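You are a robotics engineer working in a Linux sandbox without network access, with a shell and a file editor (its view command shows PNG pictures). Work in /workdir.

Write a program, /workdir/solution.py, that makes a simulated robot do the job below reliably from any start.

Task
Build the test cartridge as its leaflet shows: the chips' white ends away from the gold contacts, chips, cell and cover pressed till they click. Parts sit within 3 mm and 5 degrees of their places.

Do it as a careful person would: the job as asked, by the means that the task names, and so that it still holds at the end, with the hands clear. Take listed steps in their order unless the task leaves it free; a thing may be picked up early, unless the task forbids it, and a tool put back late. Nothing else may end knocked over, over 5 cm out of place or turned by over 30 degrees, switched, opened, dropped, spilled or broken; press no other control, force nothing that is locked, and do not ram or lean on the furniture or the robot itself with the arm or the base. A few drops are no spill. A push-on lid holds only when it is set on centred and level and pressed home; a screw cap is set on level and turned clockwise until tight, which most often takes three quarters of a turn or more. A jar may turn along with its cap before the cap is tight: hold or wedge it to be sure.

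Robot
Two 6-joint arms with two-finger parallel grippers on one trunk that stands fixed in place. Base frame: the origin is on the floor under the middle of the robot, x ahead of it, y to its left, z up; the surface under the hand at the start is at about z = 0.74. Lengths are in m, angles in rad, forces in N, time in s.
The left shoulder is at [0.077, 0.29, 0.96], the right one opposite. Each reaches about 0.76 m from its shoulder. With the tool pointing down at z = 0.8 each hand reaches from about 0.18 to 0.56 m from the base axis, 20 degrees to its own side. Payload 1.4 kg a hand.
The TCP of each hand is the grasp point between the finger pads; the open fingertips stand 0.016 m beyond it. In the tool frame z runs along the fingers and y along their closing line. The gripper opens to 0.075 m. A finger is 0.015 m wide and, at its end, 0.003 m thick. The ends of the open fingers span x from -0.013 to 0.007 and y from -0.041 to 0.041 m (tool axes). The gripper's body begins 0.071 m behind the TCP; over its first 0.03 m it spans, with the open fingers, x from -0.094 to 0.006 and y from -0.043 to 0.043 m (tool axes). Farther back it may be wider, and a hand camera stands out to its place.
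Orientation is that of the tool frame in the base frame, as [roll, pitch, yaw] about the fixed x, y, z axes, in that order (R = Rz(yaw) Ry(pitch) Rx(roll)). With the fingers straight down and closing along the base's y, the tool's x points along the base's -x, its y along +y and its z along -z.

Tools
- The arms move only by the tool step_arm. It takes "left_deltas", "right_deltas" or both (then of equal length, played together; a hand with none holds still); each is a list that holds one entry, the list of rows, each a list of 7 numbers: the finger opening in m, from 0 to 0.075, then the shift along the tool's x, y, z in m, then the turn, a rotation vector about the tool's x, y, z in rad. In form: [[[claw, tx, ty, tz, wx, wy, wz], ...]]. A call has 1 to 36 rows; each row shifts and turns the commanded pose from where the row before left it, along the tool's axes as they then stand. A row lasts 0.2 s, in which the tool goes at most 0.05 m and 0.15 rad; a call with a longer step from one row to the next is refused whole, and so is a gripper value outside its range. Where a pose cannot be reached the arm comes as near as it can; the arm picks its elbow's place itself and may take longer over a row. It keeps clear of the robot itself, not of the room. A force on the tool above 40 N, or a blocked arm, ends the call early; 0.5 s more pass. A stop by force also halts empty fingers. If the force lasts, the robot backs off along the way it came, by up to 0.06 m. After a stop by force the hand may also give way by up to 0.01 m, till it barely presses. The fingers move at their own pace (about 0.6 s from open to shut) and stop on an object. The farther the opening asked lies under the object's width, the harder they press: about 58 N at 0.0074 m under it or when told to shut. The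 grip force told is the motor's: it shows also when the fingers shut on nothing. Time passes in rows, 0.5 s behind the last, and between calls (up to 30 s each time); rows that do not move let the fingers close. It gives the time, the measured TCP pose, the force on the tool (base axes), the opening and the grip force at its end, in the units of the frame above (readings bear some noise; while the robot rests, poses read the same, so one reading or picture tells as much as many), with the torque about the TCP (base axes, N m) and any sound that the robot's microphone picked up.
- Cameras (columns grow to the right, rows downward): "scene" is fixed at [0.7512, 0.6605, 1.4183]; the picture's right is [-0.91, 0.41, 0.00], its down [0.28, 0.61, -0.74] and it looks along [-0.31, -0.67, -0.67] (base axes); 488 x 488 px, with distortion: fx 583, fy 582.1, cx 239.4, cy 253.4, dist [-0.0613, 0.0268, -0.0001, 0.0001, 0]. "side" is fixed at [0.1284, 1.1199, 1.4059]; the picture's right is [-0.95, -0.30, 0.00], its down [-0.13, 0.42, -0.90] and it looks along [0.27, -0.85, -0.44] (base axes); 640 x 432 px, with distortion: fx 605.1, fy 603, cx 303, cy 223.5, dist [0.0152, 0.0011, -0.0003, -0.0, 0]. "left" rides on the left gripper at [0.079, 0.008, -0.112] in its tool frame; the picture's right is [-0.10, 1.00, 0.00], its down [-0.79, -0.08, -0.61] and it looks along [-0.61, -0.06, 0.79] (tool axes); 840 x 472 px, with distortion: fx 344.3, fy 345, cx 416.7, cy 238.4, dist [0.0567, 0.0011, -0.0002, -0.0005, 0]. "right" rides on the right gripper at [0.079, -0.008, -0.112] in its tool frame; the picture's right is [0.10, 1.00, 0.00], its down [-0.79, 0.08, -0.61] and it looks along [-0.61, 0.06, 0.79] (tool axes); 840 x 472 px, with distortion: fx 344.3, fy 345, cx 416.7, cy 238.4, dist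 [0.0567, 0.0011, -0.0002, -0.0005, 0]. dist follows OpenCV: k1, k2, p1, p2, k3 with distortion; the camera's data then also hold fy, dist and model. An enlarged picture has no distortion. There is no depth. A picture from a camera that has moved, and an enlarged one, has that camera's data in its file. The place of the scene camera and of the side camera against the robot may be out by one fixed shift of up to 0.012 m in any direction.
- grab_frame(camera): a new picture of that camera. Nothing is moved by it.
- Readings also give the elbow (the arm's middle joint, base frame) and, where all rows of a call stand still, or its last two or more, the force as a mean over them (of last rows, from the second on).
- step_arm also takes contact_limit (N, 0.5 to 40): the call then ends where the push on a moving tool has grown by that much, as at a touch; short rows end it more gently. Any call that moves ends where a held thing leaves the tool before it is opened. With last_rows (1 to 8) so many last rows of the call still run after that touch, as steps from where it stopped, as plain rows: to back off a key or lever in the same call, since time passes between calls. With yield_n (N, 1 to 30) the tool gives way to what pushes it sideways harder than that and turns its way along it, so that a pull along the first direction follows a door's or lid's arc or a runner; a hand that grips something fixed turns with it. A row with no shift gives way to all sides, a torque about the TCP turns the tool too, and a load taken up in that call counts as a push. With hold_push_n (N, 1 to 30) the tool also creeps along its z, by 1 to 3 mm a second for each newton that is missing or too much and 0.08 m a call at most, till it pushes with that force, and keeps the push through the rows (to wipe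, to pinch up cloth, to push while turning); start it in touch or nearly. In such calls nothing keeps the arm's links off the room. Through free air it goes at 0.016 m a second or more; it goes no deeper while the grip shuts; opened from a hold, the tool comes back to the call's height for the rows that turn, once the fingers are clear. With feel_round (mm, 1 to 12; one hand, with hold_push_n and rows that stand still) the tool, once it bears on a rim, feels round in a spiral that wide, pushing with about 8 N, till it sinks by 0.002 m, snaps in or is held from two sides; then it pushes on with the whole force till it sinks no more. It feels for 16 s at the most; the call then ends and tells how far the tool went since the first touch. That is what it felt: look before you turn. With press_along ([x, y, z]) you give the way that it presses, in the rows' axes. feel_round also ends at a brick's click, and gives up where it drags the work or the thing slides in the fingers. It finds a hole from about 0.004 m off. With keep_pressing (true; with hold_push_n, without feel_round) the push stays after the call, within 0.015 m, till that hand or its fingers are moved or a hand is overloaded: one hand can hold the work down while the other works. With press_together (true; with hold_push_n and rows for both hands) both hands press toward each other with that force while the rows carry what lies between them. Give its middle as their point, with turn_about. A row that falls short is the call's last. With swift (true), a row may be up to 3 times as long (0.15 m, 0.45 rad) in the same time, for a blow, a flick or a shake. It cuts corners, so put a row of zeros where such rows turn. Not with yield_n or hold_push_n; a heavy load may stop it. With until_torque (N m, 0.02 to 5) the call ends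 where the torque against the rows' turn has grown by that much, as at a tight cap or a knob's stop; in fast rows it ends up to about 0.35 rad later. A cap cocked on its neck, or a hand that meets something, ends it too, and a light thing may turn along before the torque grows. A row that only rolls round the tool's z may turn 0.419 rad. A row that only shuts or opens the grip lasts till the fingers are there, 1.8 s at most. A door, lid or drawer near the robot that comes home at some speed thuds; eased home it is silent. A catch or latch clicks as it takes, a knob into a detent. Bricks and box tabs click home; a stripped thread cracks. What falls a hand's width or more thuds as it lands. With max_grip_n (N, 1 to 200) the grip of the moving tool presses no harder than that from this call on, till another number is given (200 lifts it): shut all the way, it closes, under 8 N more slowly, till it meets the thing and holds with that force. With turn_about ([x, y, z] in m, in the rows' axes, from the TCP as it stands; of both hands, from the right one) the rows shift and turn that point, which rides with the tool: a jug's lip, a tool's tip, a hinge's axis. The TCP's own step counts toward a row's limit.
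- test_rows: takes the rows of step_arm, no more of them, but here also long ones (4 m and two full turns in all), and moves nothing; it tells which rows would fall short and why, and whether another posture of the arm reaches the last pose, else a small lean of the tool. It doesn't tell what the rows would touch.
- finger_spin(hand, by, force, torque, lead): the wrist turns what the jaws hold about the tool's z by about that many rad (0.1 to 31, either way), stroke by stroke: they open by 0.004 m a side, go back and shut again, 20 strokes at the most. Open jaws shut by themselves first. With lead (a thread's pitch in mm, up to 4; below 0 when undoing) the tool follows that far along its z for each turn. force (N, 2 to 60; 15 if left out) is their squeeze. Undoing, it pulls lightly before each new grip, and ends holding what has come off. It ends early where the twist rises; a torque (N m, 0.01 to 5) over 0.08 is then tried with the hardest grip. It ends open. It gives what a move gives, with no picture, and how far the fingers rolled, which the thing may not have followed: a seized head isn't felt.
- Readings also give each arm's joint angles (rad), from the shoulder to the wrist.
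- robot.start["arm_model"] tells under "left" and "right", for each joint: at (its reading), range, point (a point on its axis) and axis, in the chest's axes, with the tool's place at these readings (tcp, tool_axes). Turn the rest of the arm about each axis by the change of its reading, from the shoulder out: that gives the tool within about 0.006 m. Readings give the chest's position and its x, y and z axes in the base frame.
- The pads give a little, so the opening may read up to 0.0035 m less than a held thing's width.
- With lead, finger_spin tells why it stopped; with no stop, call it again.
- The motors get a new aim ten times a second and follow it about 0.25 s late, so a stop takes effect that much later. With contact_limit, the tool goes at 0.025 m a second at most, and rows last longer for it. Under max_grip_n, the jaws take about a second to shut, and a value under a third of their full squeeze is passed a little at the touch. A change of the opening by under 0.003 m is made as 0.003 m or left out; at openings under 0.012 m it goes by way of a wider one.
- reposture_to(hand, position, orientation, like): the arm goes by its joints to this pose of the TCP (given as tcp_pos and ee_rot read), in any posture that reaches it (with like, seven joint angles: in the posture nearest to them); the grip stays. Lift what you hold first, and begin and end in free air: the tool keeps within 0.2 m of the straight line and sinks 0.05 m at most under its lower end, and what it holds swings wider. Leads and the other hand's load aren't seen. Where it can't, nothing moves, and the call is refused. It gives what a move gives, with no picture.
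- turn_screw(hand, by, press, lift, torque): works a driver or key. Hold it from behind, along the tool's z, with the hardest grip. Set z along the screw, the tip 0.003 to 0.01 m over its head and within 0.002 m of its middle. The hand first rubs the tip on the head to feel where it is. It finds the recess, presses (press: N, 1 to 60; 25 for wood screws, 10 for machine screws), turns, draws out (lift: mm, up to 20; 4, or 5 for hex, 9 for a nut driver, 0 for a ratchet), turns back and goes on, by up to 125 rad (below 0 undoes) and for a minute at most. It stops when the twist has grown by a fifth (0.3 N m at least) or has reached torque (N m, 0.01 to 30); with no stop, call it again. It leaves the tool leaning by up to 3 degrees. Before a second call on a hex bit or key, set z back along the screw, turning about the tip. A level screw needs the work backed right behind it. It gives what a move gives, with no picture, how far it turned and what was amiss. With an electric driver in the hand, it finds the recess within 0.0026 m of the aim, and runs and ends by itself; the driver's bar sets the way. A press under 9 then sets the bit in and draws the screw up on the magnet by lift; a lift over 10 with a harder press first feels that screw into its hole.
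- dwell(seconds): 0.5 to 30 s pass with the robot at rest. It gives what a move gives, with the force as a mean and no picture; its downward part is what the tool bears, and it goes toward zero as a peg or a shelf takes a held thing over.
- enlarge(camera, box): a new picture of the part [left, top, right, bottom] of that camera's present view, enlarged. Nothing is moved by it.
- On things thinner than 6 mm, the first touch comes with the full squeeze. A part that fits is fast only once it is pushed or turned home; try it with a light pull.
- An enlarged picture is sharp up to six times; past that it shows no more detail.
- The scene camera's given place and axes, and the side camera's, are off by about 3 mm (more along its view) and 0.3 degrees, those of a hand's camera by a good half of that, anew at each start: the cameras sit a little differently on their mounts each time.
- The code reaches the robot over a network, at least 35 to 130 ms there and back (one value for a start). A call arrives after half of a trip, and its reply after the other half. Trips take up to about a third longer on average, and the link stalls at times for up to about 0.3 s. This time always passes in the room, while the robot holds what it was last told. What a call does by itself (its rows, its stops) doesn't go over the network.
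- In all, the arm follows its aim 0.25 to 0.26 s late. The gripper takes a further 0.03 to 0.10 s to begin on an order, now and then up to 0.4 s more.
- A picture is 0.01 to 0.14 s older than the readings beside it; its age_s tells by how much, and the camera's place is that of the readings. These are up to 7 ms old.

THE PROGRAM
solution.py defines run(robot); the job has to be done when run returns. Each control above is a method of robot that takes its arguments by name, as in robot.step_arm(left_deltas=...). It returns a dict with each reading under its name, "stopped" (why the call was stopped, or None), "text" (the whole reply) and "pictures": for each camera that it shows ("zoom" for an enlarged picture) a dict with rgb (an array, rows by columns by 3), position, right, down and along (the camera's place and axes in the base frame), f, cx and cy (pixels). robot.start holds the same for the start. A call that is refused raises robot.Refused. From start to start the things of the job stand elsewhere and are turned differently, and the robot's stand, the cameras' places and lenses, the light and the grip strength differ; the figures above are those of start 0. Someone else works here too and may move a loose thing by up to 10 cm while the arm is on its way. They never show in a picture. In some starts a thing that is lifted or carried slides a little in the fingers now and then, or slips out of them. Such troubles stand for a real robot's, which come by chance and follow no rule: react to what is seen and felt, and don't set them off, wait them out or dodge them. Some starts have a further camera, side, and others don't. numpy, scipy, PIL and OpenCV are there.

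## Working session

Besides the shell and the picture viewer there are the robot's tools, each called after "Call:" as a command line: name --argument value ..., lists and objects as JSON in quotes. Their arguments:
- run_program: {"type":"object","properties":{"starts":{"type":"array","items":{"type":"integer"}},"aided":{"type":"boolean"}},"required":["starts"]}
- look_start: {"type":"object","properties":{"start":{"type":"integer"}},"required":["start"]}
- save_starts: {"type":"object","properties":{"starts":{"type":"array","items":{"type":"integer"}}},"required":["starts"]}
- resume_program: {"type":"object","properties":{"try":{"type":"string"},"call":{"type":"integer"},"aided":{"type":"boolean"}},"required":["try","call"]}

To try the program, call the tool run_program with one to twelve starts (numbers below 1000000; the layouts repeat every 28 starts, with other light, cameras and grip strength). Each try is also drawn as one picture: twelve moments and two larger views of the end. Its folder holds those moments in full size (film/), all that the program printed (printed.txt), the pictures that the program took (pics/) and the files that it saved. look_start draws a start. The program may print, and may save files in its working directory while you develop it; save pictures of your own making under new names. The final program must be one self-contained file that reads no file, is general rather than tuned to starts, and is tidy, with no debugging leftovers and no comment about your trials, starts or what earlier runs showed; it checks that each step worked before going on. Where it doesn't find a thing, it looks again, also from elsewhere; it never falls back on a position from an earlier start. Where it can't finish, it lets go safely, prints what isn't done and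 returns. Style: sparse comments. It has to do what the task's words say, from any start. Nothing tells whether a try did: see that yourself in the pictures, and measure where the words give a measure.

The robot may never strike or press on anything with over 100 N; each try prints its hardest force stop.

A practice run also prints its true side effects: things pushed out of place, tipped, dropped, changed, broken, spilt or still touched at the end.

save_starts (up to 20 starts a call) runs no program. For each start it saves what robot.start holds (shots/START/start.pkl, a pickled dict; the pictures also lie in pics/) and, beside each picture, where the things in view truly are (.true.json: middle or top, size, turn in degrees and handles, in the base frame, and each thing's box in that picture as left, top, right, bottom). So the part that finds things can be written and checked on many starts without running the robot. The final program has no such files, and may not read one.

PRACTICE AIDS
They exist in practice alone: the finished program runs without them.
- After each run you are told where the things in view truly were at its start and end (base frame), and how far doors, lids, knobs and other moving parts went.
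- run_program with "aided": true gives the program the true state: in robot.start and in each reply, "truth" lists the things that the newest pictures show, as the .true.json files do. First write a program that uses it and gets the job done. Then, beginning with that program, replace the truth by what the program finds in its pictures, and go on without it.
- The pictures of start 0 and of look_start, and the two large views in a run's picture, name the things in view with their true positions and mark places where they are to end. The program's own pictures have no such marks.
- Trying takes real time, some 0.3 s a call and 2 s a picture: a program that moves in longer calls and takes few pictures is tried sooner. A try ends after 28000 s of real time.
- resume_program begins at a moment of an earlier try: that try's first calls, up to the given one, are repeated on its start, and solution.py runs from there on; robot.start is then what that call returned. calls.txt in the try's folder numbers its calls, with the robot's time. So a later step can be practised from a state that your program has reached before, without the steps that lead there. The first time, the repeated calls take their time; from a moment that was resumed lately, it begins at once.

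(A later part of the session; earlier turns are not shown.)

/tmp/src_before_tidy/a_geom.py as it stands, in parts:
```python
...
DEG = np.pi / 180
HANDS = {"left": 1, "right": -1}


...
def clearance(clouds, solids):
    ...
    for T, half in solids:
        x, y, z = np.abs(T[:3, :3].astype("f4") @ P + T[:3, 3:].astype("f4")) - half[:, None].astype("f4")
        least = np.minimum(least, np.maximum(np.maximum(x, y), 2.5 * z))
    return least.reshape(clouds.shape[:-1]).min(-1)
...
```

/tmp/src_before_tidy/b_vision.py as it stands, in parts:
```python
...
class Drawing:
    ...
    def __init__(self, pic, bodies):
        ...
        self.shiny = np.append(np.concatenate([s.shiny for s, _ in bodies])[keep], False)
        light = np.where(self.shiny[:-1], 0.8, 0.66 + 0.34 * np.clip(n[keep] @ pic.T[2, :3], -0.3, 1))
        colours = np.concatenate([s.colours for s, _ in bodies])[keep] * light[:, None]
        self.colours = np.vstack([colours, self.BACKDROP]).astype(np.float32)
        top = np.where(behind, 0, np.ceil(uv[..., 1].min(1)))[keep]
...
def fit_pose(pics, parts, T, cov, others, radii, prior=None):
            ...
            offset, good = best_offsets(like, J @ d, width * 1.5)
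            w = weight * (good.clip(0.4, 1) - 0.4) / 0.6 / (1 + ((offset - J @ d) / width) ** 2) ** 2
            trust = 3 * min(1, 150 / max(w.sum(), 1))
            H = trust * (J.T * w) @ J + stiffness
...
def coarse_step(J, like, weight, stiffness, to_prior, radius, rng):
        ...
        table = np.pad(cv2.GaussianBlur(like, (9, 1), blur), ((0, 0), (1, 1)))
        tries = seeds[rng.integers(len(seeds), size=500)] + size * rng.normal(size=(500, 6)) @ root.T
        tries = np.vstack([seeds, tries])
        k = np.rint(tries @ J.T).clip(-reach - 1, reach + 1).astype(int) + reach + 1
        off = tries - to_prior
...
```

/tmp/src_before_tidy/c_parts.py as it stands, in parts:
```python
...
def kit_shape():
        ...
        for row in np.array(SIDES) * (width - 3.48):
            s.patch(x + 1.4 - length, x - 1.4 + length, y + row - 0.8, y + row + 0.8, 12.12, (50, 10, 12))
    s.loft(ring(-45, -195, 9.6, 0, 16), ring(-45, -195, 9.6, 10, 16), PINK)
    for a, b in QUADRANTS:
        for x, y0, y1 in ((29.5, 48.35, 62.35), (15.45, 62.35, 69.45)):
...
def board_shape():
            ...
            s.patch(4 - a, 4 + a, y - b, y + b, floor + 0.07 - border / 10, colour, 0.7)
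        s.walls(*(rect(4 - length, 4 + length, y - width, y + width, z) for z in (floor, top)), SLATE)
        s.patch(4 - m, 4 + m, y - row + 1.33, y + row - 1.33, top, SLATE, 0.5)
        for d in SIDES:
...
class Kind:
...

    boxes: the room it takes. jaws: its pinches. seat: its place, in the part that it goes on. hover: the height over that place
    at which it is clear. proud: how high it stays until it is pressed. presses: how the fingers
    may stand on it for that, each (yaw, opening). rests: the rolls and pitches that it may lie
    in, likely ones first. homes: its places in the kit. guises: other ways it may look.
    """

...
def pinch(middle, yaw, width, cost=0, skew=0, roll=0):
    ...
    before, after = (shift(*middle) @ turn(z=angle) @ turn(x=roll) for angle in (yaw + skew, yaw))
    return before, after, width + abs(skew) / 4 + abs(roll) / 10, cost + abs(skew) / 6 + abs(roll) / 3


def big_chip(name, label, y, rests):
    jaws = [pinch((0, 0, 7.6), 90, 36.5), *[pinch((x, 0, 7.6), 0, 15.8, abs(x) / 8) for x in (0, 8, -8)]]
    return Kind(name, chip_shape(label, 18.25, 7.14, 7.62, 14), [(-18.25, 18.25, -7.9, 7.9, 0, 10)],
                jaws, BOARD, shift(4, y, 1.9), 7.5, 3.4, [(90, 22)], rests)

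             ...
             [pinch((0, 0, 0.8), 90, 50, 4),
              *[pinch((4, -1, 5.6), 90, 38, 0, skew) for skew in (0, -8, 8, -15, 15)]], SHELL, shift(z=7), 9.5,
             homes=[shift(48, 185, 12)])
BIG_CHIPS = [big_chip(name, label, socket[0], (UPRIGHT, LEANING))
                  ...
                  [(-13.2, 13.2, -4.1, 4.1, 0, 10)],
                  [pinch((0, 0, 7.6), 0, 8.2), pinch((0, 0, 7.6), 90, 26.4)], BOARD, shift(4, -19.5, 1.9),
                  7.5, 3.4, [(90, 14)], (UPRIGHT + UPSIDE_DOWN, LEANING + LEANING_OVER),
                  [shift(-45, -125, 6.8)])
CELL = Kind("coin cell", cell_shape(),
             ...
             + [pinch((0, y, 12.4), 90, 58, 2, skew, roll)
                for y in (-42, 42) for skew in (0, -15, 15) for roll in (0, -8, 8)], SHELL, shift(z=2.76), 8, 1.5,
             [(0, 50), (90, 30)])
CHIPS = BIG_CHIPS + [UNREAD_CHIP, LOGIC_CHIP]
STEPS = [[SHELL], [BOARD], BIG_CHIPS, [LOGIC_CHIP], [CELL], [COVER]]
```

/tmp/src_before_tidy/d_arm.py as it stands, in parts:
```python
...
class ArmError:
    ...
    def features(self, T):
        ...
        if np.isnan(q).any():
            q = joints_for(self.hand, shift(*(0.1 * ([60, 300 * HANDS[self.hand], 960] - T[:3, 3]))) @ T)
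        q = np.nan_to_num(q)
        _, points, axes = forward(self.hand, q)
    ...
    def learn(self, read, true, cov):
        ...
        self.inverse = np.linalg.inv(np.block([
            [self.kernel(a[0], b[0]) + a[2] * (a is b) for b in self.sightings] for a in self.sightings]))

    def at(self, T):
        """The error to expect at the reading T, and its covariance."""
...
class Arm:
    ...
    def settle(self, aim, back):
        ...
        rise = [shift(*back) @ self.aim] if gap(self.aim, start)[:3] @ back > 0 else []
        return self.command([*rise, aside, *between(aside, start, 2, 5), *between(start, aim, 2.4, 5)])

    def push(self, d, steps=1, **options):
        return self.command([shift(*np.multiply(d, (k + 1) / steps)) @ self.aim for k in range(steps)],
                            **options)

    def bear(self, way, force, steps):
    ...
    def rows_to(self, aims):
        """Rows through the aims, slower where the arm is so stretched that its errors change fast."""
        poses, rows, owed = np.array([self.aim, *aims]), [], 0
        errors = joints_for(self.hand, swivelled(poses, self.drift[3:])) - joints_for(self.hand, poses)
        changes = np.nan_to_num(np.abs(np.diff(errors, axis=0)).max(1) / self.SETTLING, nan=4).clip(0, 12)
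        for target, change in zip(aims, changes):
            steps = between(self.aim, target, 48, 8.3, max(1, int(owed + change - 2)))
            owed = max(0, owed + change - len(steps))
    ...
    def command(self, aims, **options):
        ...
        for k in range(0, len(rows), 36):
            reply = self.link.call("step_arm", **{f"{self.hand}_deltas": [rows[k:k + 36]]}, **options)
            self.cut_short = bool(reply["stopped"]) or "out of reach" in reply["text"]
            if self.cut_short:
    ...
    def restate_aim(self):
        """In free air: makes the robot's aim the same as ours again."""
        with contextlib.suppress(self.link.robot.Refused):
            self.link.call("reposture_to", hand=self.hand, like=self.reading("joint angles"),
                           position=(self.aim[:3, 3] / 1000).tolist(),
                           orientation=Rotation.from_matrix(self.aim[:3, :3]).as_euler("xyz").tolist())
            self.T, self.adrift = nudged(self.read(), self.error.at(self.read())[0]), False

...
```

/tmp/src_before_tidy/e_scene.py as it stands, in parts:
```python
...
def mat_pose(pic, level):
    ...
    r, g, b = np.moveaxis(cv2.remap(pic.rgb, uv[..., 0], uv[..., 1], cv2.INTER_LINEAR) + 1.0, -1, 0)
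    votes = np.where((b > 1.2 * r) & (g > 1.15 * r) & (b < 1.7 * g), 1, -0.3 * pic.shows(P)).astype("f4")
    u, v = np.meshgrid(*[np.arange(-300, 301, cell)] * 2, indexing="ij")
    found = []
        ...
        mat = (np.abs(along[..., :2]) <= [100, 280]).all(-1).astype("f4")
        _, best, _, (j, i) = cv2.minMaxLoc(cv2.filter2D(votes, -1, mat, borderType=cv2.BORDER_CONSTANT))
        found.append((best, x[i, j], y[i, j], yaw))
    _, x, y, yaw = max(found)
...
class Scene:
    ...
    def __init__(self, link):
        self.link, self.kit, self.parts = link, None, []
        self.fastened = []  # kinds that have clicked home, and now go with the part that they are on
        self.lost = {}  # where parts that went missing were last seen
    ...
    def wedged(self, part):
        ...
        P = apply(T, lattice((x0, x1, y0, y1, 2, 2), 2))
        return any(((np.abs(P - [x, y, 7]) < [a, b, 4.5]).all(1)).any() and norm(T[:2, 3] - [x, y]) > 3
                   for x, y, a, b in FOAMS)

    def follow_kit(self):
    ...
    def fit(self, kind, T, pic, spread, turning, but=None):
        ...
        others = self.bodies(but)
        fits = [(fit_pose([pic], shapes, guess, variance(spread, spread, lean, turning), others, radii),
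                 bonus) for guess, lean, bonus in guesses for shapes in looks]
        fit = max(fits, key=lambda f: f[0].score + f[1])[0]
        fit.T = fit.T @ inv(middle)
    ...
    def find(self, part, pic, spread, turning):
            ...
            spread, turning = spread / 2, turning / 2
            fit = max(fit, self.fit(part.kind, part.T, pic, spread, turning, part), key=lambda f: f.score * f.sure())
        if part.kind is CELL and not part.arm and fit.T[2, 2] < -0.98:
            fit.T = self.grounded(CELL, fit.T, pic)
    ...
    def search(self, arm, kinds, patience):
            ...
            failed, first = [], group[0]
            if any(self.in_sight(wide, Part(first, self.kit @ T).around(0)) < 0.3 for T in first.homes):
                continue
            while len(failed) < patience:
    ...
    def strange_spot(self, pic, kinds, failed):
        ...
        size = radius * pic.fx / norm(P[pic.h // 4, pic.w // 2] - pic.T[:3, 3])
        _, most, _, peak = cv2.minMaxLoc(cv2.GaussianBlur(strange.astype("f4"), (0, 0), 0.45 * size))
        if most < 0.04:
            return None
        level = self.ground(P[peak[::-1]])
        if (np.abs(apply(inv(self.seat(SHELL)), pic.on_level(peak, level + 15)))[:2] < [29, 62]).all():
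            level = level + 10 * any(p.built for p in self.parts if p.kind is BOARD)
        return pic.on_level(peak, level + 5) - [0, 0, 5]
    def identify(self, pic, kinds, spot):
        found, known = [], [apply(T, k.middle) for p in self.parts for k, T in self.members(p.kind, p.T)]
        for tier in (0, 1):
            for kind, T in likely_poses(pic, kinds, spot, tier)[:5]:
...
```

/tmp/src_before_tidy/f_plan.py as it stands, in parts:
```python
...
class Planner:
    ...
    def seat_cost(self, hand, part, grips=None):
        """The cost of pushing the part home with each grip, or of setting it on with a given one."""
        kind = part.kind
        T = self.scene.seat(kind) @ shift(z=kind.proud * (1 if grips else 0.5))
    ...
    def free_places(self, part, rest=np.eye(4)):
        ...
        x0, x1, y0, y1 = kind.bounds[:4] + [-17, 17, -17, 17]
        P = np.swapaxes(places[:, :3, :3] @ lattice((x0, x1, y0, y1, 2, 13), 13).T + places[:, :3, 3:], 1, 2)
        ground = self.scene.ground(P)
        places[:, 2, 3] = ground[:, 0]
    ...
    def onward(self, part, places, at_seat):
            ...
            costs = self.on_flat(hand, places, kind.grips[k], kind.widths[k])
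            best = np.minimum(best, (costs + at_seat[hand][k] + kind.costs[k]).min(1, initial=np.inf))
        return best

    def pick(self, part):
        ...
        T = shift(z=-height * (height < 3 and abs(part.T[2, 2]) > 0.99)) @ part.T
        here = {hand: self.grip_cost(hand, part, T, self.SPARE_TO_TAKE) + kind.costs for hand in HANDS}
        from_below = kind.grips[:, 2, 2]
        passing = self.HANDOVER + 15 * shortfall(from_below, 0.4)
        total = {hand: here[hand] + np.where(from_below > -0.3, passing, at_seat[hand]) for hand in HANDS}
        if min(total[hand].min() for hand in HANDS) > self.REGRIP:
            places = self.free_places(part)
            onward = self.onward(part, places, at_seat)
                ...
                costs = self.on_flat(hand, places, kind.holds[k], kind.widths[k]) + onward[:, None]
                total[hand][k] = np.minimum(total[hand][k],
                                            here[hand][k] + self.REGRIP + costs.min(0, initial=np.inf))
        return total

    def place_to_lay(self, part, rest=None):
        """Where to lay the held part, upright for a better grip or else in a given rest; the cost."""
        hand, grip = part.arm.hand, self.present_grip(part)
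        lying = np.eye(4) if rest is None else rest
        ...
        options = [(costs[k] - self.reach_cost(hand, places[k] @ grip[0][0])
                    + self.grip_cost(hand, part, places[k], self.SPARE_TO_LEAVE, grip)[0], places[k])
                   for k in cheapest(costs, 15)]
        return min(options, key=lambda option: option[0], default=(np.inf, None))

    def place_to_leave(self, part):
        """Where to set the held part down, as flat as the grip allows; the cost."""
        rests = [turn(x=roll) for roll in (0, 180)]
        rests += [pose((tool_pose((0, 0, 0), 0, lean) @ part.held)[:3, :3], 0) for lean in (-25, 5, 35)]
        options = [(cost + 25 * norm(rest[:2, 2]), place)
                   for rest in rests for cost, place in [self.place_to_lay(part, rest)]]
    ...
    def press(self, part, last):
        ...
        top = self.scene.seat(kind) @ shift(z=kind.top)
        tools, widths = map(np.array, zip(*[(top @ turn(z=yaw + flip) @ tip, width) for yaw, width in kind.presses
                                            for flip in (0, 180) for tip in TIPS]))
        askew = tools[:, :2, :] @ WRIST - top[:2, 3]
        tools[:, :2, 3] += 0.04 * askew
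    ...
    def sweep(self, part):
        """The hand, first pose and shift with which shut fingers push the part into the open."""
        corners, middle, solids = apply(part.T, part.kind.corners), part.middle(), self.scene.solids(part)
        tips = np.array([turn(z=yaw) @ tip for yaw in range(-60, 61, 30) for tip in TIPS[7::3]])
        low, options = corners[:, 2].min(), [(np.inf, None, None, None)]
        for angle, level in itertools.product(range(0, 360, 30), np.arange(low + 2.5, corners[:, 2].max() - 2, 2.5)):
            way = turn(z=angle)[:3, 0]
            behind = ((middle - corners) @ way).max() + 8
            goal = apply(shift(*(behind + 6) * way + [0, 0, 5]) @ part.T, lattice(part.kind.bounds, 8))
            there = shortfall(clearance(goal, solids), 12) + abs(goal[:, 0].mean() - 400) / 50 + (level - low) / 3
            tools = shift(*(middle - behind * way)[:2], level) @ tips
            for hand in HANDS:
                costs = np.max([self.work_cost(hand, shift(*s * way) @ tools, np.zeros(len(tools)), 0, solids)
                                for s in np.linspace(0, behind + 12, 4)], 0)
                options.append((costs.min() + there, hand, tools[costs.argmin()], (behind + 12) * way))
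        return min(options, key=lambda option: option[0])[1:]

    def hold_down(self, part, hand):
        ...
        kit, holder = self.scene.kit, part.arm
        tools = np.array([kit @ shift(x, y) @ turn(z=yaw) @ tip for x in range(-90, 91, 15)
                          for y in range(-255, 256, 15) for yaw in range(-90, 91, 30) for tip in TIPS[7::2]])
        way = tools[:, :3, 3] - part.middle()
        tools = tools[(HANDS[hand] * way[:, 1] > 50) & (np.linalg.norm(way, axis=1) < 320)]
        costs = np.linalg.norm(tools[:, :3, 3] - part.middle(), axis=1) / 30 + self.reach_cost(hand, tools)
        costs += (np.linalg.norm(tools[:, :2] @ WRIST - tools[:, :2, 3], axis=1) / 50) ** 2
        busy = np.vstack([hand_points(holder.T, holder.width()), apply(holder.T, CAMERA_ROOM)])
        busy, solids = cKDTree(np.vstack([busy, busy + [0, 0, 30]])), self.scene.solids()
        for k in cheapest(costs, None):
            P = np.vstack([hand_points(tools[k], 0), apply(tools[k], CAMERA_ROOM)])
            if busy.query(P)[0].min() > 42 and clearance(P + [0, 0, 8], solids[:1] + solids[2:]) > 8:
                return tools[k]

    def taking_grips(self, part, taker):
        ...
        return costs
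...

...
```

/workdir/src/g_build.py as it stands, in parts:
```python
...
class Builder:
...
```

```bash
cd /workdir; cat > /tmp/tidy.py <<'EOF'
import sys; sys.path.insert(0,'/workdir/dev')
from ed import sub
sub('src/a_geom.py',
'''        x, y, z = np.abs(T[:3, :3].astype("f4") @ P + T[:3, 3:].astype("f4")) - half[:, None].astype("f4")
''','''        T = T.astype("f4")
        x, y, z = np.abs(T[:3, :3] @ P + T[:3, 3:]) - half[:, None].astype("f4")
''')
sub('src/b_vision.py',
'''        light = np.where(self.shiny[:-1], 0.8, 0.66 + 0.34 * np.clip(n[keep] @ pic.T[2, :3], -0.3, 1))
''','''        light = np.where(self.shiny[:-1], 0.8,
                         0.66 + 0.34 * np.clip(n[keep] @ pic.T[2, :3], -0.3, 1))
''',
'''        either_way = (self.shiny[inner] | self.shiny[outer]) & (self.colours[outer].max(1) > 40) \\
            & (self.colours[inner].max(1) > 40)
        weight = self.weight[quad[edge]] * np.minimum(1, 0.3 + length[edge] / step) / (1 + either_way)
        return dict(C=C[ok], uv=uv[ok], normal=normal[ok], either_way=either_way[ok], weight=weight[ok])
''','''        lit = self.colours.max(1) > 40
        either_way = (self.shiny[inner] | self.shiny[outer]) & lit[inner] & lit[outer]
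        weight = self.weight[quad[edge]] * np.minimum(1, 0.3 + length[edge] / step)
        return dict(C=C[ok], uv=uv[ok], normal=normal[ok], either_way=either_way[ok],
                    weight=(weight / (1 + either_way))[ok])
''',
'''            w = weight * (good.clip(0.4, 1) - 0.4) / 0.6 / (1 + ((offset - J @ d) / width) ** 2) ** 2
''','''            miss = (offset - J @ d) / width
            w = weight * (good.clip(0.4, 1) - 0.4) / 0.6 / (1 + miss ** 2) ** 2
''',
'''        tries = seeds[rng.integers(len(seeds), size=500)] + size * rng.normal(size=(500, 6)) @ root.T
        tries = np.vstack([seeds, tries])
''','''        parents = seeds[rng.integers(len(seeds), size=500)]
        tries = np.vstack([seeds, parents + size * rng.normal(size=(500, 6)) @ root.T])
''')
sub('src/c_parts.py',
'''            s.patch(x + 1.4 - length, x - 1.4 + length, y + row - 0.8, y + row + 0.8, 12.12, (50, 10, 12))
''','''            s.patch(x + 1.4 - length, x - 1.4 + length, y + row - 0.8, y + row + 0.8, 12.12,
                    (50, 10, 12))
''',
'''        s.walls(*(rect(4 - length, 4 + length, y - width, y + width, z) for z in (floor, top)), SLATE)
''','''        low, high = (rect(4 - length, 4 + length, y - width, y + width, z) for z in (floor, top))
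        s.walls(low, high, SLATE)
''',
'''    boxes: the room it takes. jaws: its pinches. seat: its place, in the part that it goes on. hover: the height over that place
    at which it is clear. proud: how high it stays until it is pressed. presses: how the fingers
    may stand on it for that, each (yaw, opening). rests: the rolls and pitches that it may lie
    in, likely ones first. homes: its places in the kit. guises: other ways it may look.
''','''    boxes    the room it takes
    jaws     its pinches
    seat     its place, in the part that it goes on
    hover    the height over that place at which it is clear
    proud    how high it stays until it is pressed
    presses  how the fingers may stand on it for that, each (yaw, opening)
    rests    the rolls and pitches that it may lie in, likely ones first
    homes    its places in the kit
    guises   other ways it may look
''',
'''    return before, after, width + abs(skew) / 4 + abs(roll) / 10, cost + abs(skew) / 6 + abs(roll) / 3
''','''    skew, roll = abs(skew), abs(roll)
    return before, after, width + skew / 4 + roll / 10, cost + skew / 6 + roll / 3
''',
'''    jaws = [pinch((0, 0, 7.6), 90, 36.5), *[pinch((x, 0, 7.6), 0, 15.8, abs(x) / 8) for x in (0, 8, -8)]]
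''','''    jaws = [pinch((0, 0, 7.6), 90, 36.5),
            *[pinch((x, 0, 7.6), 0, 15.8, abs(x) / 8) for x in (0, 8, -8)]]
''',
'''for skew in (0, -8, 8, -15, 15)]], SHELL, shift(z=7), 9.5,
             homes=[shift(48, 185, 12)])''','''for skew in (0, -8, 8, -15, 15)]],
             SHELL, shift(z=7), 9.5, homes=[shift(48, 185, 12)])''',
'''pinch((0, 0, 7.6), 90, 26.4)], BOARD, shift(4, -19.5, 1.9),
                  7.5, 3.4, [(90, 14)], (UPRIGHT + UPSIDE_DOWN, LEANING + LEANING_OVER),
                  [shift(-45, -125, 6.8)])''','''pinch((0, 0, 7.6), 90, 26.4)],
                  BOARD, shift(4, -19.5, 1.9), 7.5, 3.4, [(90, 14)],
                  (UPRIGHT + UPSIDE_DOWN, LEANING + LEANING_OVER), [shift(-45, -125, 6.8)])''',
'''for roll in (0, -8, 8)], SHELL, shift(z=2.76), 8, 1.5,
             [(0, 50), (90, 30)])''','''for roll in (0, -8, 8)],
             SHELL, shift(z=2.76), 8, 1.5, [(0, 50), (90, 30)])''',
'''STEPS = [[SHELL], [BOARD], BIG_CHIPS, [LOGIC_CHIP], [CELL], [COVER]]
''','''STEPS = [[SHELL], [BOARD], BIG_CHIPS, [LOGIC_CHIP], [CELL], [COVER]]


''')
sub('src/d_arm.py',
'''            q = joints_for(self.hand, shift(*(0.1 * ([60, 300 * HANDS[self.hand], 960] - T[:3, 3]))) @ T)
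''','''            to_shoulder = [60, 300 * HANDS[self.hand], 960] - T[:3, 3]
            q = joints_for(self.hand, shift(*0.1 * to_shoulder) @ T)
''',
'''            [self.kernel(a[0], b[0]) + a[2] * (a is b) for b in self.sightings] for a in self.sightings]))
''','''            [self.kernel(a[0], b[0]) + a[2] * (a is b) for b in self.sightings]
            for a in self.sightings]))
''',
'''        return self.command([*rise, aside, *between(aside, start, 2, 5), *between(start, aim, 2.4, 5)])
''','''        approach = between(aside, start, 2, 5) + between(start, aim, 2.4, 5)
        return self.command([*rise, aside, *approach])
''',
'''        return self.command([shift(*np.multiply(d, (k + 1) / steps)) @ self.aim for k in range(steps)],
                            **options)
''','''        aims = [shift(*np.multiply(d, (k + 1) / steps)) @ self.aim for k in range(steps)]
        return self.command(aims, **options)
''',
'''        """Rows through the aims, slower where the arm is so stretched that its errors change fast."""
''','''        """Rows through the aims, slower where a stretched arm's errors change fast."""
''',
'''        errors = joints_for(self.hand, swivelled(poses, self.drift[3:])) - joints_for(self.hand, poses)
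        changes = np.nan_to_num(np.abs(np.diff(errors, axis=0)).max(1) / self.SETTLING, nan=4).clip(0, 12)
        for target, change in zip(aims, changes):
''','''        true, read = (joints_for(self.hand, T) for T in (swivelled(poses, self.drift[3:]), poses))
        changes = np.abs(np.diff(true - read, axis=0)).max(1) / self.SETTLING
        for target, change in zip(aims, np.nan_to_num(changes, nan=4).clip(0, 12)):
''',
'''            reply = self.link.call("step_arm", **{f"{self.hand}_deltas": [rows[k:k + 36]]}, **options)
''','''            deltas = {f"{self.hand}_deltas": [rows[k:k + 36]]}
            reply = self.link.call("step_arm", **deltas, **options)
''',
'''        with contextlib.suppress(self.link.robot.Refused):
''','''        angles = Rotation.from_matrix(self.aim[:3, :3]).as_euler("xyz")
        with contextlib.suppress(self.link.robot.Refused):
''',
'''                           position=(self.aim[:3, 3] / 1000).tolist(),
                           orientation=Rotation.from_matrix(self.aim[:3, :3]).as_euler("xyz").tolist())
''','''                           position=(self.aim[:3, 3] / 1000).tolist(), orientation=angles.tolist())
''')
sub('src/e_scene.py',
'''    votes = np.where((b > 1.2 * r) & (g > 1.15 * r) & (b < 1.7 * g), 1, -0.3 * pic.shows(P)).astype("f4")
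''','''    blue = (b > 1.2 * r) & (g > 1.15 * r) & (b < 1.7 * g)
    votes = np.where(blue, 1, -0.3 * pic.shows(P)).astype("f4")
''',
'''        _, best, _, (j, i) = cv2.minMaxLoc(cv2.filter2D(votes, -1, mat, borderType=cv2.BORDER_CONSTANT))
''','''        sums = cv2.filter2D(votes, -1, mat, borderType=cv2.BORDER_CONSTANT)
        _, best, _, (j, i) = cv2.minMaxLoc(sums)
''',
'''# kinds that have clicked home, and now go with the part that they are on''','''# kinds that have clicked home, and go with the part that they are on''',
'''        return any(((np.abs(P - [x, y, 7]) < [a, b, 4.5]).all(1)).any() and norm(T[:2, 3] - [x, y]) > 3
                   for x, y, a, b in FOAMS)
''','''        return any((np.abs(P - [x, y, 7]) < [a, b, 4.5]).all(1).any()
                   and norm(T[:2, 3] - [x, y]) > 3 for x, y, a, b in FOAMS)
''',
'''        fits = [(fit_pose([pic], shapes, guess, variance(spread, spread, lean, turning), others, radii),
                 bonus) for guess, lean, bonus in guesses for shapes in looks]
''','''        fits = [(fit_pose([pic], shapes, guess, variance(spread, spread, lean, turning), others,
                          radii), bonus) for guess, lean, bonus in guesses for shapes in looks]
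''',
'''            fit = max(fit, self.fit(part.kind, part.T, pic, spread, turning, part), key=lambda f: f.score * f.sure())
''','''            nearer = self.fit(part.kind, part.T, pic, spread, turning, part)
            fit = max(fit, nearer, key=lambda f: f.score * f.sure())
''',
'''            if any(self.in_sight(wide, Part(first, self.kit @ T).around(0)) < 0.3 for T in first.homes):
''','''            homes = [Part(first, self.kit @ T).around(0) for T in first.homes]
            if any(self.in_sight(wide, home) < 0.3 for home in homes):
''',
'''        _, most, _, peak = cv2.minMaxLoc(cv2.GaussianBlur(strange.astype("f4"), (0, 0), 0.45 * size))
''','''        blurred = cv2.GaussianBlur(strange.astype("f4"), (0, 0), 0.45 * size)
        _, most, _, peak = cv2.minMaxLoc(blurred)
''',
'''        if (np.abs(apply(inv(self.seat(SHELL)), pic.on_level(peak, level + 15)))[:2] < [29, 62]).all():
''','''        in_shell = apply(inv(self.seat(SHELL)), pic.on_level(peak, level + 15))
        if (np.abs(in_shell[:2]) < [29, 62]).all():
''',
'''        found, known = [], [apply(T, k.middle) for p in self.parts for k, T in self.members(p.kind, p.T)]
''','''        known = [apply(T, k.middle) for p in self.parts for k, T in self.members(p.kind, p.T)]
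        found = []
''')
sub('src/f_plan.py',
'''        """The cost of pushing the part home with each grip, or of setting it on with a given one."""
''','''        """The cost of pushing the part home with each grip, or of setting it on with these."""
''',
'''        P = np.swapaxes(places[:, :3, :3] @ lattice((x0, x1, y0, y1, 2, 13), 13).T + places[:, :3, 3:], 1, 2)
''','''        room = lattice((x0, x1, y0, y1, 2, 13), 13)
        P = np.swapaxes(places[:, :3, :3] @ room.T + places[:, :3, 3:], 1, 2)
''',
'''            best = np.minimum(best, (costs + at_seat[hand][k] + kind.costs[k]).min(1, initial=np.inf))
''','''            costs = costs + at_seat[hand][k] + kind.costs[k]
            best = np.minimum(best, costs.min(1, initial=np.inf))
''',
'''        here = {hand: self.grip_cost(hand, part, T, self.SPARE_TO_TAKE) + kind.costs for hand in HANDS}
''','''        here = {hand: self.grip_cost(hand, part, T, self.SPARE_TO_TAKE) + kind.costs
                for hand in HANDS}
''',
'''        total = {hand: here[hand] + np.where(from_below > -0.3, passing, at_seat[hand]) for hand in HANDS}
''','''        total = {hand: here[hand] + np.where(from_below > -0.3, passing, at_seat[hand])
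                 for hand in HANDS}
''',
'''                total[hand][k] = np.minimum(total[hand][k],
                                            here[hand][k] + self.REGRIP + costs.min(0, initial=np.inf))
''','''                detour = here[hand][k] + self.REGRIP + costs.min(0, initial=np.inf)
                total[hand][k] = np.minimum(total[hand][k], detour)
''',
'''        """Where to lay the held part, upright for a better grip or else in a given rest; the cost."""
''','''        """The cost and the place to lay the held part: upright for a better grip, or in a rest."""
''',
'''                    + self.grip_cost(hand, part, places[k], self.SPARE_TO_LEAVE, grip)[0], places[k])
                   for k in cheapest(costs, 15)]
''','''                    + self.grip_cost(hand, part, places[k], self.SPARE_TO_LEAVE, grip)[0],
                    places[k]) for k in cheapest(costs, 15)]
''',
'''        """Where to set the held part down, as flat as the grip allows; the cost."""
''','''        """The cost and the place to set the held part down, as flat as the grip allows."""
''',
'''        rests += [pose((tool_pose((0, 0, 0), 0, lean) @ part.held)[:3, :3], 0) for lean in (-25, 5, 35)]
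''','''        rests += [pose((tool_pose((0, 0, 0), 0, lean) @ part.held)[:3, :3])
                  for lean in (-25, 5, 35)]
''',
'''        tools, widths = map(np.array, zip(*[(top @ turn(z=yaw + flip) @ tip, width) for yaw, width in kind.presses
                                            for flip in (0, 180) for tip in TIPS]))
''','''        stances = [(top @ turn(z=yaw + flip) @ tip, width)
                   for yaw, width in kind.presses for flip in (0, 180) for tip in TIPS]
        tools, widths = map(np.array, zip(*stances))
''',
'''        corners, middle, solids = apply(part.T, part.kind.corners), part.middle(), self.scene.solids(part)
''','''        corners, middle = apply(part.T, part.kind.corners), part.middle()
        solids, body = self.scene.solids(part), lattice(part.kind.bounds, 8)
''',
'''        for angle, level in itertools.product(range(0, 360, 30), np.arange(low + 2.5, corners[:, 2].max() - 2, 2.5)):
''','''        levels, shut = np.arange(low + 2.5, corners[:, 2].max() - 2, 2.5), np.zeros(len(tips))
        for angle, level in itertools.product(range(0, 360, 30), levels):
''',
'''            goal = apply(shift(*(behind + 6) * way + [0, 0, 5]) @ part.T, lattice(part.kind.bounds, 8))
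            there = shortfall(clearance(goal, solids), 12) + abs(goal[:, 0].mean() - 400) / 50 + (level - low) / 3
''','''            goal = apply(shift(*(behind + 6) * way + [0, 0, 5]) @ part.T, body)
            there = (shortfall(clearance(goal, solids), 12) + abs(goal[:, 0].mean() - 400) / 50
                     + (level - low) / 3)
            stroke = (behind + 12) * way
''',
'''                costs = np.max([self.work_cost(hand, shift(*s * way) @ tools, np.zeros(len(tools)), 0, solids)
                                for s in np.linspace(0, behind + 12, 4)], 0)
                options.append((costs.min() + there, hand, tools[costs.argmin()], (behind + 12) * way))
''','''                costs = np.max([self.work_cost(hand, shift(*s * stroke) @ tools, shut, 0, solids)
                                for s in np.linspace(0, 1, 4)], 0)
                options.append((costs.min() + there, hand, tools[costs.argmin()], stroke))
''',
'''        tools = np.array([kit @ shift(x, y) @ turn(z=yaw) @ tip for x in range(-90, 91, 15)
                          for y in range(-255, 256, 15) for yaw in range(-90, 91, 30) for tip in TIPS[7::2]])
''','''        tools = np.array([kit @ shift(x, y) @ turn(z=yaw) @ tip
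                          for x in range(-90, 91, 15) for y in range(-255, 256, 15)
                          for yaw in range(-90, 91, 30) for tip in TIPS[7::2]])
''',
'''        costs = np.linalg.norm(tools[:, :3, 3] - part.middle(), axis=1) / 30 + self.reach_cost(hand, tools)
''','''        costs = np.linalg.norm(tools[:, :3, 3] - part.middle(), axis=1) / 30
        costs += self.reach_cost(hand, tools)
''',
'''            if busy.query(P)[0].min() > 42 and clearance(P + [0, 0, 8], solids[:1] + solids[2:]) > 8:
''','''            if busy.query(P)[0].min() > 42 and clearance(P + [0, 0, 8], but_mat) > 8:
''',
'''self.scene.solids()
        for k in cheapest(costs, None):''','''self.scene.solids()
        but_mat = solids[:1] + solids[2:]
        for k in cheapest(costs, None):''',
'''        giver = cKDTree(hand_points(giving[0], width[0]))
''','''        giver, own = cKDTree(hand_points(giving[0], width[0])), solids_at(np.eye(4), kind.boxes)
''',
'''crowding(2 * clearance(P[1], solids_at(np.eye(4), kind.boxes)))''','''crowding(2 * clearance(P[1], own))''',
'''        facing = kind.holds[:, :3, 2] @ giving[0, :3, 2] < -0.2
        costs[~facing | ''','''        opposite = kind.holds[:, :3, 2] @ giving[0, :3, 2] < -0.2
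        costs[~opposite | ''',
'''        cost[ok] += np.where((P[..., 2].min(1) > self.scene.kit[2, 3] + 38) & (P[..., 0].min(1) > 200),
                             0, np.inf)
''','''        clear = (P[..., 2].min(1) > self.scene.kit[2, 3] + 38) & (P[..., 0].min(1) > 200)
        cost[ok] += np.where(clear, 0, np.inf)
''',
'''        costs = self.posture_cost(part.arm.hand, poses @ inv(part.held), middles) + middles[:, 2] / 50
''','''        costs = self.posture_cost(part.arm.hand, poses @ inv(part.held), middles)
        costs += middles[:, 2] / 50
''',
'''            total = costs[near] + self.posture_cost(taker, poses[near] @ kind.holds[k], middles[near])
''','''            taking = self.posture_cost(taker, poses[near] @ kind.holds[k], middles[near])
            total = costs[near] + taking
''')
sub('src/g_build.py',
'''    SPOTS = [(510, 140), (510, -130), (600, 260), (380, 30), (600, -120), (430, 380), (420, -330),
             (600, 400), (600, 50), (330, 250)]  # looked at in turn, they show the bench within reach
''','''    # Looked at in turn, these spots show all of the bench that is within reach.
    SPOTS = [(510, 140), (510, -130), (600, 260), (380, 30), (600, -120), (430, 380), (420, -330),
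             (600, 400), (600, 50), (330, 250)]
''',
'''            pic = self.scene.look(arm, focus, part.kind.on is BOARD) if at_work else arm.shoot(focus)
''','''            on_board = part.kind.on is BOARD
            pic = self.scene.look(arm, focus, on_board) if at_work else arm.shoot(focus)
''',
'''        """From a little way off along back: lines the fingers up with grip G, moves in and shuts."""
''','''        """Lines the fingers up with grip G from a little way back, moves in and shuts them."""
''',
'''        hover = next((h for h in clear + np.arange(0, 24, 4) if clearance(P + h * back, solids) > 5), clear)
''','''        heights = clear + np.arange(0, 24, 4)
        hover = next((h for h in heights if clearance(P + h * back, solids) > 5), clear)
''',
'''        out = self.home(arm, lambda: arm.T, lambda: shift(*hover * back) @ part.T @ G, marks, back, 1.2,
                        lambda: self.observe(arm, part))
''','''        out = self.home(arm, lambda: arm.T, lambda: shift(*hover * back) @ part.T @ G, marks, back,
                        1.2, lambda: self.observe(arm, part))
''',
'''            deep = off @ back
            if -0.9 - 0.1 * attempt < deep < 1.2 + 0.5 * attempt and norm(off) < 2.8 + 0.4 * attempt:
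''','''            deep, near = off @ back, norm(off) < 2.8 + 0.4 * attempt
            if near and -0.9 - 0.1 * attempt < deep < 1.2 + 0.5 * attempt:
''',
'''        up, creep = np.array([0, 0, 1.0]), 0.65 if kind.on is BOARD else 0.3
''','''        creep = 0.65 if kind.on is BOARD else 0.3
        tolerance = 0.7 if kind.on is SHELL else 0.5
''',
'''            out = self.home(arm, lambda: part.T, above, kind.feet, up, 0.7 if kind.on is SHELL else 0.5, observe)
            arm.push(-(kind.hover + out - kind.proud + 2.5) * up, 4)
''','''            out = self.home(arm, lambda: part.T, above, kind.feet, UP, tolerance, observe)
            arm.push(-(kind.hover + out - kind.proud + 2.5) * UP, 4)
''',
'''                    self.bear_down(arm, part, self.COVER_FORCE if kind is COVER else self.PRESS_FORCES[0])
''','''                    force = self.COVER_FORCE if kind is COVER else self.PRESS_FORCES[0]
                    self.bear_down(arm, part, force)
''',
'''(kind.hover + 6) * up, 2))''','''(kind.hover + 6) * UP, 2))''',
'''        (hand, tool, way), up = self.plan.sweep(part), np.array([0, 0, 1.0])
''','''        hand, tool, way = self.plan.sweep(part)
''',
'''[[0, 0, TIP]], up, 1.5,''','''[[0, 0, TIP]], UP, 1.5,''',
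'''-(16 + out) * up, 2)''','''-(16 + out) * UP, 2)''',
'''        up = np.array([0, 0, 1]) - tool[2, 1] * tool[:3, 1]
''','''        up = UP - tool[2, 1] * tool[:3, 1]
''',
'''        arm, up = self.take_turn(hand), np.array([0, 0, 1.0])
        height = part.kind.proud + 6
''','''        arm, height = self.take_turn(hand), part.kind.proud + 6
''',
'''[[0, 0, TIP]], up, 1.0,''','''[[0, 0, TIP]], UP, 1.0,''',
'''part.kind.proud + 2) * up, 3)''','''part.kind.proud + 2) * UP, 3)''',
'''            if part.kind.presses and self.perched(part) and not (part.clicked and self.seated(part)):
''','''            done = part.clicked and self.seated(part)
            if part.kind.presses and self.perched(part) and not done:
''',
'''        if len(todo) == 1:
            return todo[0]
        return min(todo, key=lambda p: -1 if self.perched(p) else min(map(np.min, self.plan.pick(p).values())))
''','''        return todo[0] if len(todo) == 1 else min(todo, key=self.effort)

    def effort(self, part):
        return -1 if self.perched(part) else min(map(np.min, self.plan.pick(part).values()))
''',
'''    left = builder.unbuilt(sum(STEPS, []))
    print("Not fitted: " + ", ".join(kind.name for kind in left) if left else "The cartridge is built.")
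''','''    left = ", ".join(kind.name for kind in builder.unbuilt(sum(STEPS, [])))
    print(f"Not fitted: {left}" if left else "The cartridge is built.")
''')
sub('src/a_geom.py','''HANDS = {"left": 1, "right": -1}
''','''UP = np.array([0, 0, 1.0])
HANDS = {"left": 1, "right": -1}
''')
EOF
python /tmp/tidy.py && sed -i 's/sum(STEPS, \[\])/KINDS/g' src/g_build.py && python - <<'EOF'
import sys; sys.path.insert(0,'/workdir/dev')
from ed import sub
sub('src/c_parts.py','''[LOGIC_CHIP], [CELL], [COVER]]
''','''[LOGIC_CHIP], [CELL], [COVER]]
KINDS = sum(STEPS, [])
''')
EOF
./build.sh final; awk 'length>100 {print FILENAME":"FNR": "$0}' src/*.py; python dev/lint.py; grep -n "\bup\b" src/g_build.py; python -m pyflakes solution.py 2>&1 | head; grep -n -B3 -A1 "^# ------" solution.py | grep -v "^--" | head -80
```

```text
2261 solution.py
unused run
178:        """Lines the fingers up with grip G from a little way back, moves in and shuts them."""
289:        up = UP - tool[2, 1] * tool[:3, 1]
290:        return up / norm(up)
502:        print("Giving up:", trouble)
python3.13: No module named pyflakes
17-HANDS = {"left": 1, "right": -1}
18-
19-
20:# ---------------------------------------------------------------- poses
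21-
95-    return [nudged(A, d * k / n) for k in range(1, n + 1)]
96-
97-
98:# ---------------------------------------------------------------- boxes
99-
119-    return least.reshape(clouds.shape[:-1]).min(-1)
120-
121-
122:# ---------------------------------------------------------------- arm kinematics
123-
171-    return np.nan_to_num(np.minimum(room, 1.2 * bend * np.abs(bend)), nan=-1)
172-
173-
174:# ---------------------------------------------------------------- polygon models
175-
225-        return self
226-
227-
228:# ---------------------------------------------------------------- pictures and model fitting
229-
510-    return seeds[0]
511-
512-
513:# ---------------------------------------------------------------- the kit and its parts
514-# A part's origin is the middle of its underside. Built in, its x points away from the contacts.
651-             *[(x - a, x + a, y - b, y + b, -50, 12.6) for x, y, a, b in FOAMS]]
652-
653-
654:# ---------------------------------------------------------------- the gripper
655-
716-PADS, TIPS = ([pad_pose(lean, band) for lean in range(-35, 46, 5)] for band in (3.5, 0.3))
717-
718-
719:# ---------------------------------------------------------------- kinds of parts
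720-
808-KINDS = sum(STEPS, [])
809-
810-
811:# ---------------------------------------------------------------- the robot
812-
1036-        return self.command([self.aim], **options)
1037-
1038-
1039:# ---------------------------------------------------------------- finding things
1040-
1493-    return T[:3, 2] @ way / norm(way)
1494-
1495-
1496:# ---------------------------------------------------------------- choosing grips and places
1497-
1752-        return min(options, key=lambda option: option[0])[1:]
1753-
1754-
1755:# ---------------------------------------------------------------- building
1756-
```

```bash
cd /workdir; cat > dev/undef.py <<'EOF'
import dis, builtins, types, sys
sys.path.insert(0,'/workdir')
src=open('/workdir/solution.py').read()
code=compile(src,'solution','exec'); g={}; exec(code,g)
def walk(c):
    for i in dis.get_instructions(c):
        if i.opname=='LOAD_GLOBAL' and i.argval not in g and not hasattr(builtins,i.argval): print('undefined',c.co_name,i.argval)
    for k in c.co_consts:
        if isinstance(k,types.CodeType): walk(k)
walk(code); print('checked')
EOF
python dev/undef.py; diff <(cd /tmp/src_before_tidy; cat *.py) <(cat src/*.py) | grep -c '^[<>]'; cat dev/dbg.py | head -150; ./build.sh
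```

```text
checked
271


# ======== development tail: tracing
import time as _time, pickle as _pickle, traceback as _tb
np.set_printoptions(precision=1, suppress=True, linewidth=200)
_S = dict(calls=0, k=0, t0=_time.time(), depth=0, b=None)
_print = print
def _p(*a): _print(f"[{_S['calls']:3d}]" + '  ' * _S['depth'], *a, file=open('log.txt', 'a'))
def print(*a): _p(*a); _print(f"[{_S['calls']}]", *a)
def _overlay(pic, bodies):
    d = Drawing(pic, bodies); e = d.outline(len(bodies), 4); im = pic.rgb[:, :, ::-1].copy()
    for u, v in np.rint(e['uv']).astype(int): im[v, u] = (255, 0, 255)
    return im
def _snap(pic, tag, extra=()):
    sc = _S['b'].scene; im = _overlay(pic, sc.bodies() + list(extra))
    cv2.putText(im, f"{_S['calls']} {tag}", (5, 22), 0, .7, (255, 0, 255), 2)
    _S['k'] += 1; cv2.imwrite(f"o{_S['calls']:03d}_{_S['k'] % 10}.jpg", im)
def _dump(tag, **kw):
    _pickle.dump({k: (dict(v.__dict__, rgb=cv2.imencode('.jpg', v.rgb[:, :, ::-1], [1, 95])[1]) if isinstance(v, Picture) else v) for k, v in kw.items()}, open(f"d{_S['calls']:03d}_{tag}.pkl", 'wb'))
def _state():
    sc = _S['b'].scene
    return dict(kit=sc.kit, fastened=[k.name for k in sc.fastened], parts=[(p.kind.name, p.T, p.built, p.arm and p.arm.hand) for p in sc.parts], arms={h: (a.T, a.width()) for h, a in sc.arms.items()})
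def _wrap(cls, name):
    def deco(f):
        old = getattr(cls, name)
        setattr(cls, name, lambda self, *a, **k: f(old, self, *a, **k))
    return deco
def _desc(T): return f"{T[:3,3]} yaw {heading(T) if T[2,2]>0 else np.arctan2(-T[0,1],T[1,1])/DEG:.0f} tilt {tilt(T):.0f}"
@_wrap(Link, 'call')
def _(old, self, control, **kw):
    t = _time.time(); r = old(self, control, **kw); _S['calls'] += 1; _S[control] = _S.get(control, 0) + _time.time() - t
    for l in r['text'].split('\n'):
        if l.startswith('heard'): _p('***', l)
        elif control in ('step_arm', 'reposture_to') and not re.match(r'((left|right)_(tcp_pos|ee_rot|wrist_force|ft_torque|gripper_width|grip_force|joint angles|elbow|mean force)|chest \w+|time_s|\w+ joints allow a turn.*): [-\[\]\d., e]*$', l): _p('TEXT', l[:330])
    if control == 'reposture_to': _p('RESTATE')
    if r.get('stopped'): _p('STOP', r['stopped'][:90])
    return r
@_wrap(Builder, '__init__')
def _(old, self, robot): _S['b'] = self; old(self, robot)
@_wrap(Arm, 'calibrate')
def _(old, self):
    m = self.mount; old(self); _p('mount', self.hand, self.mount[:3, 3] - m[:3, 3])
@_wrap(Scene, 'find_kit')
def _(old, self, pic=None):
    old(self, pic); _p('kit', None if self.kit is None else _desc(self.kit) + ' %.1f' % heading(self.kit))
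_fit = fit_pose
def fit_pose(*a, **k):
    _S['fit'] = _fit(*a, **k); _S['fits'] = _S.get('fits', [])[-3:] + [_S['fit']]; return _S['fit']
@_wrap(Scene, 'look')
def _(old, self, arm, focus=None, on_board=False, slack=0):
    T = arm.T; _S['fits'] = []; pic = old(self, arm, focus, on_board, slack); f = max(_S['fits'], key=lambda f: f.score * f.sure(.4)) if slack else _S['fit']; d = gap(T, arm.T); _S['look'] = f; _S['pic'] = _S['wide'] = pic
    if focus is None and (not f.sure(.6) or norm(d[:3]) > 4 or slack and norm(d[:3]) > 1.5) or f.points > 25 and not f.sure(.5) or norm(d[:3]) > 4 and focus is not None:
        _p('look' + ' again' * bool(slack), arm.hand, 'wide' if focus is None else 'zoom', d, '%.2f' % f.score, f.points); _snap(pic, 'look')
    return pic
@_wrap(Scene, 'fit')
def _(old, self, *a):
    _S['pfit'] = old(self, *a); return _S['pfit']
@_wrap(Scene, 'find')
def _(old, self, part, pic, spread, turning):
    T = part.T; st = _state(); f = old(self, part, pic, spread, turning); ok = f.sure(); _S['pic'] = pic
    if not f.sure(.62) or norm(gap(T, f.T)[:3]) > 4 or norm(gap(T, f.T)[3:]) > 6:
        _p('find', part.kind.name, ok, gap(T, f.T), '%.2f' % f.score, f.points); _snap(pic, 'find', [(part.kind.shape, part.T)])
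    _dump('find', pic=pic, state=st, name=part.kind.name, T=T, spread=spread, turning=turning, result=(f.T, f.score, f.points))
    return f
@_wrap(Scene, 'read')
def _(old, self, part, pic, spread, turning):
    T, k = part.T, part.kind; _dump('read', pic=pic, state=_state(), name=k.name, T=T, spread=spread, turning=turning); ok = old(self, part, pic, spread, turning)
    if not ok or k is not part.kind or norm(gap(T, part.T)) > 5: _p('read', ok, k.name, '->', part.kind.name, gap(T, part.T)); _snap(pic, 'read')
    return ok
@_wrap(Scene, 'identify')
def _(old, self, pic, kinds, spot):
    t = _time.time(); st = _state(); ok = old(self, pic, kinds, spot)
    _p('identify', kinds[0].name, spot, ok, '(%.1fs)' % (_time.time() - t)); _snap(pic, 'identify')
    _dump('ident', pic=pic, state=st, kinds=[k.name for k in kinds], spot=spot)
    return ok
@_wrap(Scene, 'add')
def _(old, self, part): old(self, part); _p('FOUND', part.kind.name, _desc(part.T))
@_wrap(Scene, 'search')
def _(old, self, arm, kinds, patience):
    _p('search', arm.hand, _desc(arm.T)); old(self, arm, kinds, patience); _S['pic'] = _S['wide']; _snap(_S['pic'], 'searched')
    _dump('wide', pic=_S['pic'], state=_state())
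@_wrap(Builder, 'home')
def _(old, self, arm, now, target, marks, back, tolerance, observe):
    log = []
    def obs():
        observe(); log.append(gap(target(), now()))
    try: return old(self, arm, now, target, marks, back, tolerance, obs)
    finally:
        _p('home', len(log), ' '.join(str(g[:3]) for g in log[:-1]), log[-1] if log else '', 'look %.2f' % _S['look'].score); _snap(_S['pic'], 'home')
@_wrap(Builder, 'misfit')
def _(old, self, part):
    m = old(self, part)
    if m[0] < 8 and m != _S.get('m'): _p('misfit', np.array(m), gap(self.scene.seat(part.kind), part.T)); _snap(_S['pic'], 'misfit')
    _S['m'] = m
    return m
@_wrap(Builder, 'close_on')
def _(old, self, arm, part, G, width, back):
    _p('close', arm.hand, 'w', width, _desc(part.T @ G))
    try: old(self, arm, part, G, width, back)
    finally: _p('gripped %.1f' % arm.width(), gap(part.T @ G, arm.T)); _snap(_S['pic'], 'gripped')
@_wrap(Builder, 'shut')
def _(old, self, arm, width, back):
    log, grip = [], arm.grip
    def g(*a, **k):
        r = grip(*a, **k); log.append('%.1f@%.1f' % (arm.width(), arm.T[2, 3])); return r
    arm.grip = g
    try: return old(self, arm, width, back)
    finally:
        del arm.grip
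        if len(log) > 1: _p('SHUT', *log)
@_wrap(Builder, 'bear_down')
def _(old, self, arm, part, force):
    log, push = [], arm.push
    def p(*a, **k):
        r = push(*a, **k); log.append(str(np.array(arm.reading('wrist_force')).round())); return r
    arm.push = p; f0 = np.array(arm.reading('wrist_force')).round(); T0 = arm.T
    try: old(self, arm, part, force); ok = part.clicked
    finally: del arm.push
    _p('bear', ok, f0, *log, 'grip %.0f' % arm.reading('grip_force'), _desc(T0))
@_wrap(Builder, 'pull_free')
def _(old, self, part):
    arms = self.arms.values()
    for a in arms:
        def p(*x, a=a, push=a.push, **k):
            r = push(*x, **k); _p(a.hand, np.array(a.reading('wrist_force')).round(), a.read()[:3, 3]); return r
        a.push = p
    try: old(self, part)
    finally:
        for a in arms: del a.push
_KINDS = {k.name: k for k in sum(STEPS, []) + [UNREAD_CHIP]}
def _save():
    b = _S['b']; sc = b.scene
    if _S.get('saved') == _S['calls']: return
    _S['saved'] = _S['calls']
    if not _S.get('start'): _S['start'] = 1; _pickle.dump(b.link.robot.start if not _S.get('resumed') else _S['resumed'], open('start.pkl', 'wb'))
    _pickle.dump(dict(kit=sc.kit, fastened=[k.name for k in sc.fastened], parked=[a.hand for a in b.parked], readings={k: v for k, v in b.link.readings.items() if k != 'pictures'},
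        parts=[(p.kind.name, p.lying, p.built, p.arm and p.arm.hand, p.held) for p in sc.parts],
        arms={h: dict(T=a.T, aim=a.aim, claw=a.claw, mount=a.mount, drift=a.drift, err=dict(a.error.__dict__)) for h, a in sc.arms.items()}), open(f"s{_S['calls']:03d}.pkl", 'wb'))
def _restore(robot, folder, call):
    class R:
        start = _pickle.load(open(f'/workdir/runs/{folder}/start.pkl', 'rb'))
        def __getattr__(s, n): return getattr(robot, n)
    _S['resumed'] = R.start; b = Builder(R()); st = _pickle.load(open(f'/workdir/runs/{folder}/s{call:03d}.pkl', 'rb')); sc = b.scene
    b.link.readings.update(st['readings']); sc.kit = st['kit']; sc.fastened = [_KINDS[n] for n in st.get('fastened', [])]; b.parked = {b.arms[h] for h in st['parked']}; _S['calls'] = call
    for h, d in st['arms'].items():
        a = b.arms[h]; a.error.__dict__.update(d.pop('err')); a.__dict__.update(d); a.drift = np.r_[a.drift, 0, 0, 0][:6]
    for name, T, built, h, held in st['parts']:
        p = Part(_KINDS[name], T); p.built, p.arm, p.held = built, h and b.arms[h], held
        (sc.fastened.append(p.kind) if built and p.kind.presses else sc.parts.append(p))
    return b
2425 solution.py
```

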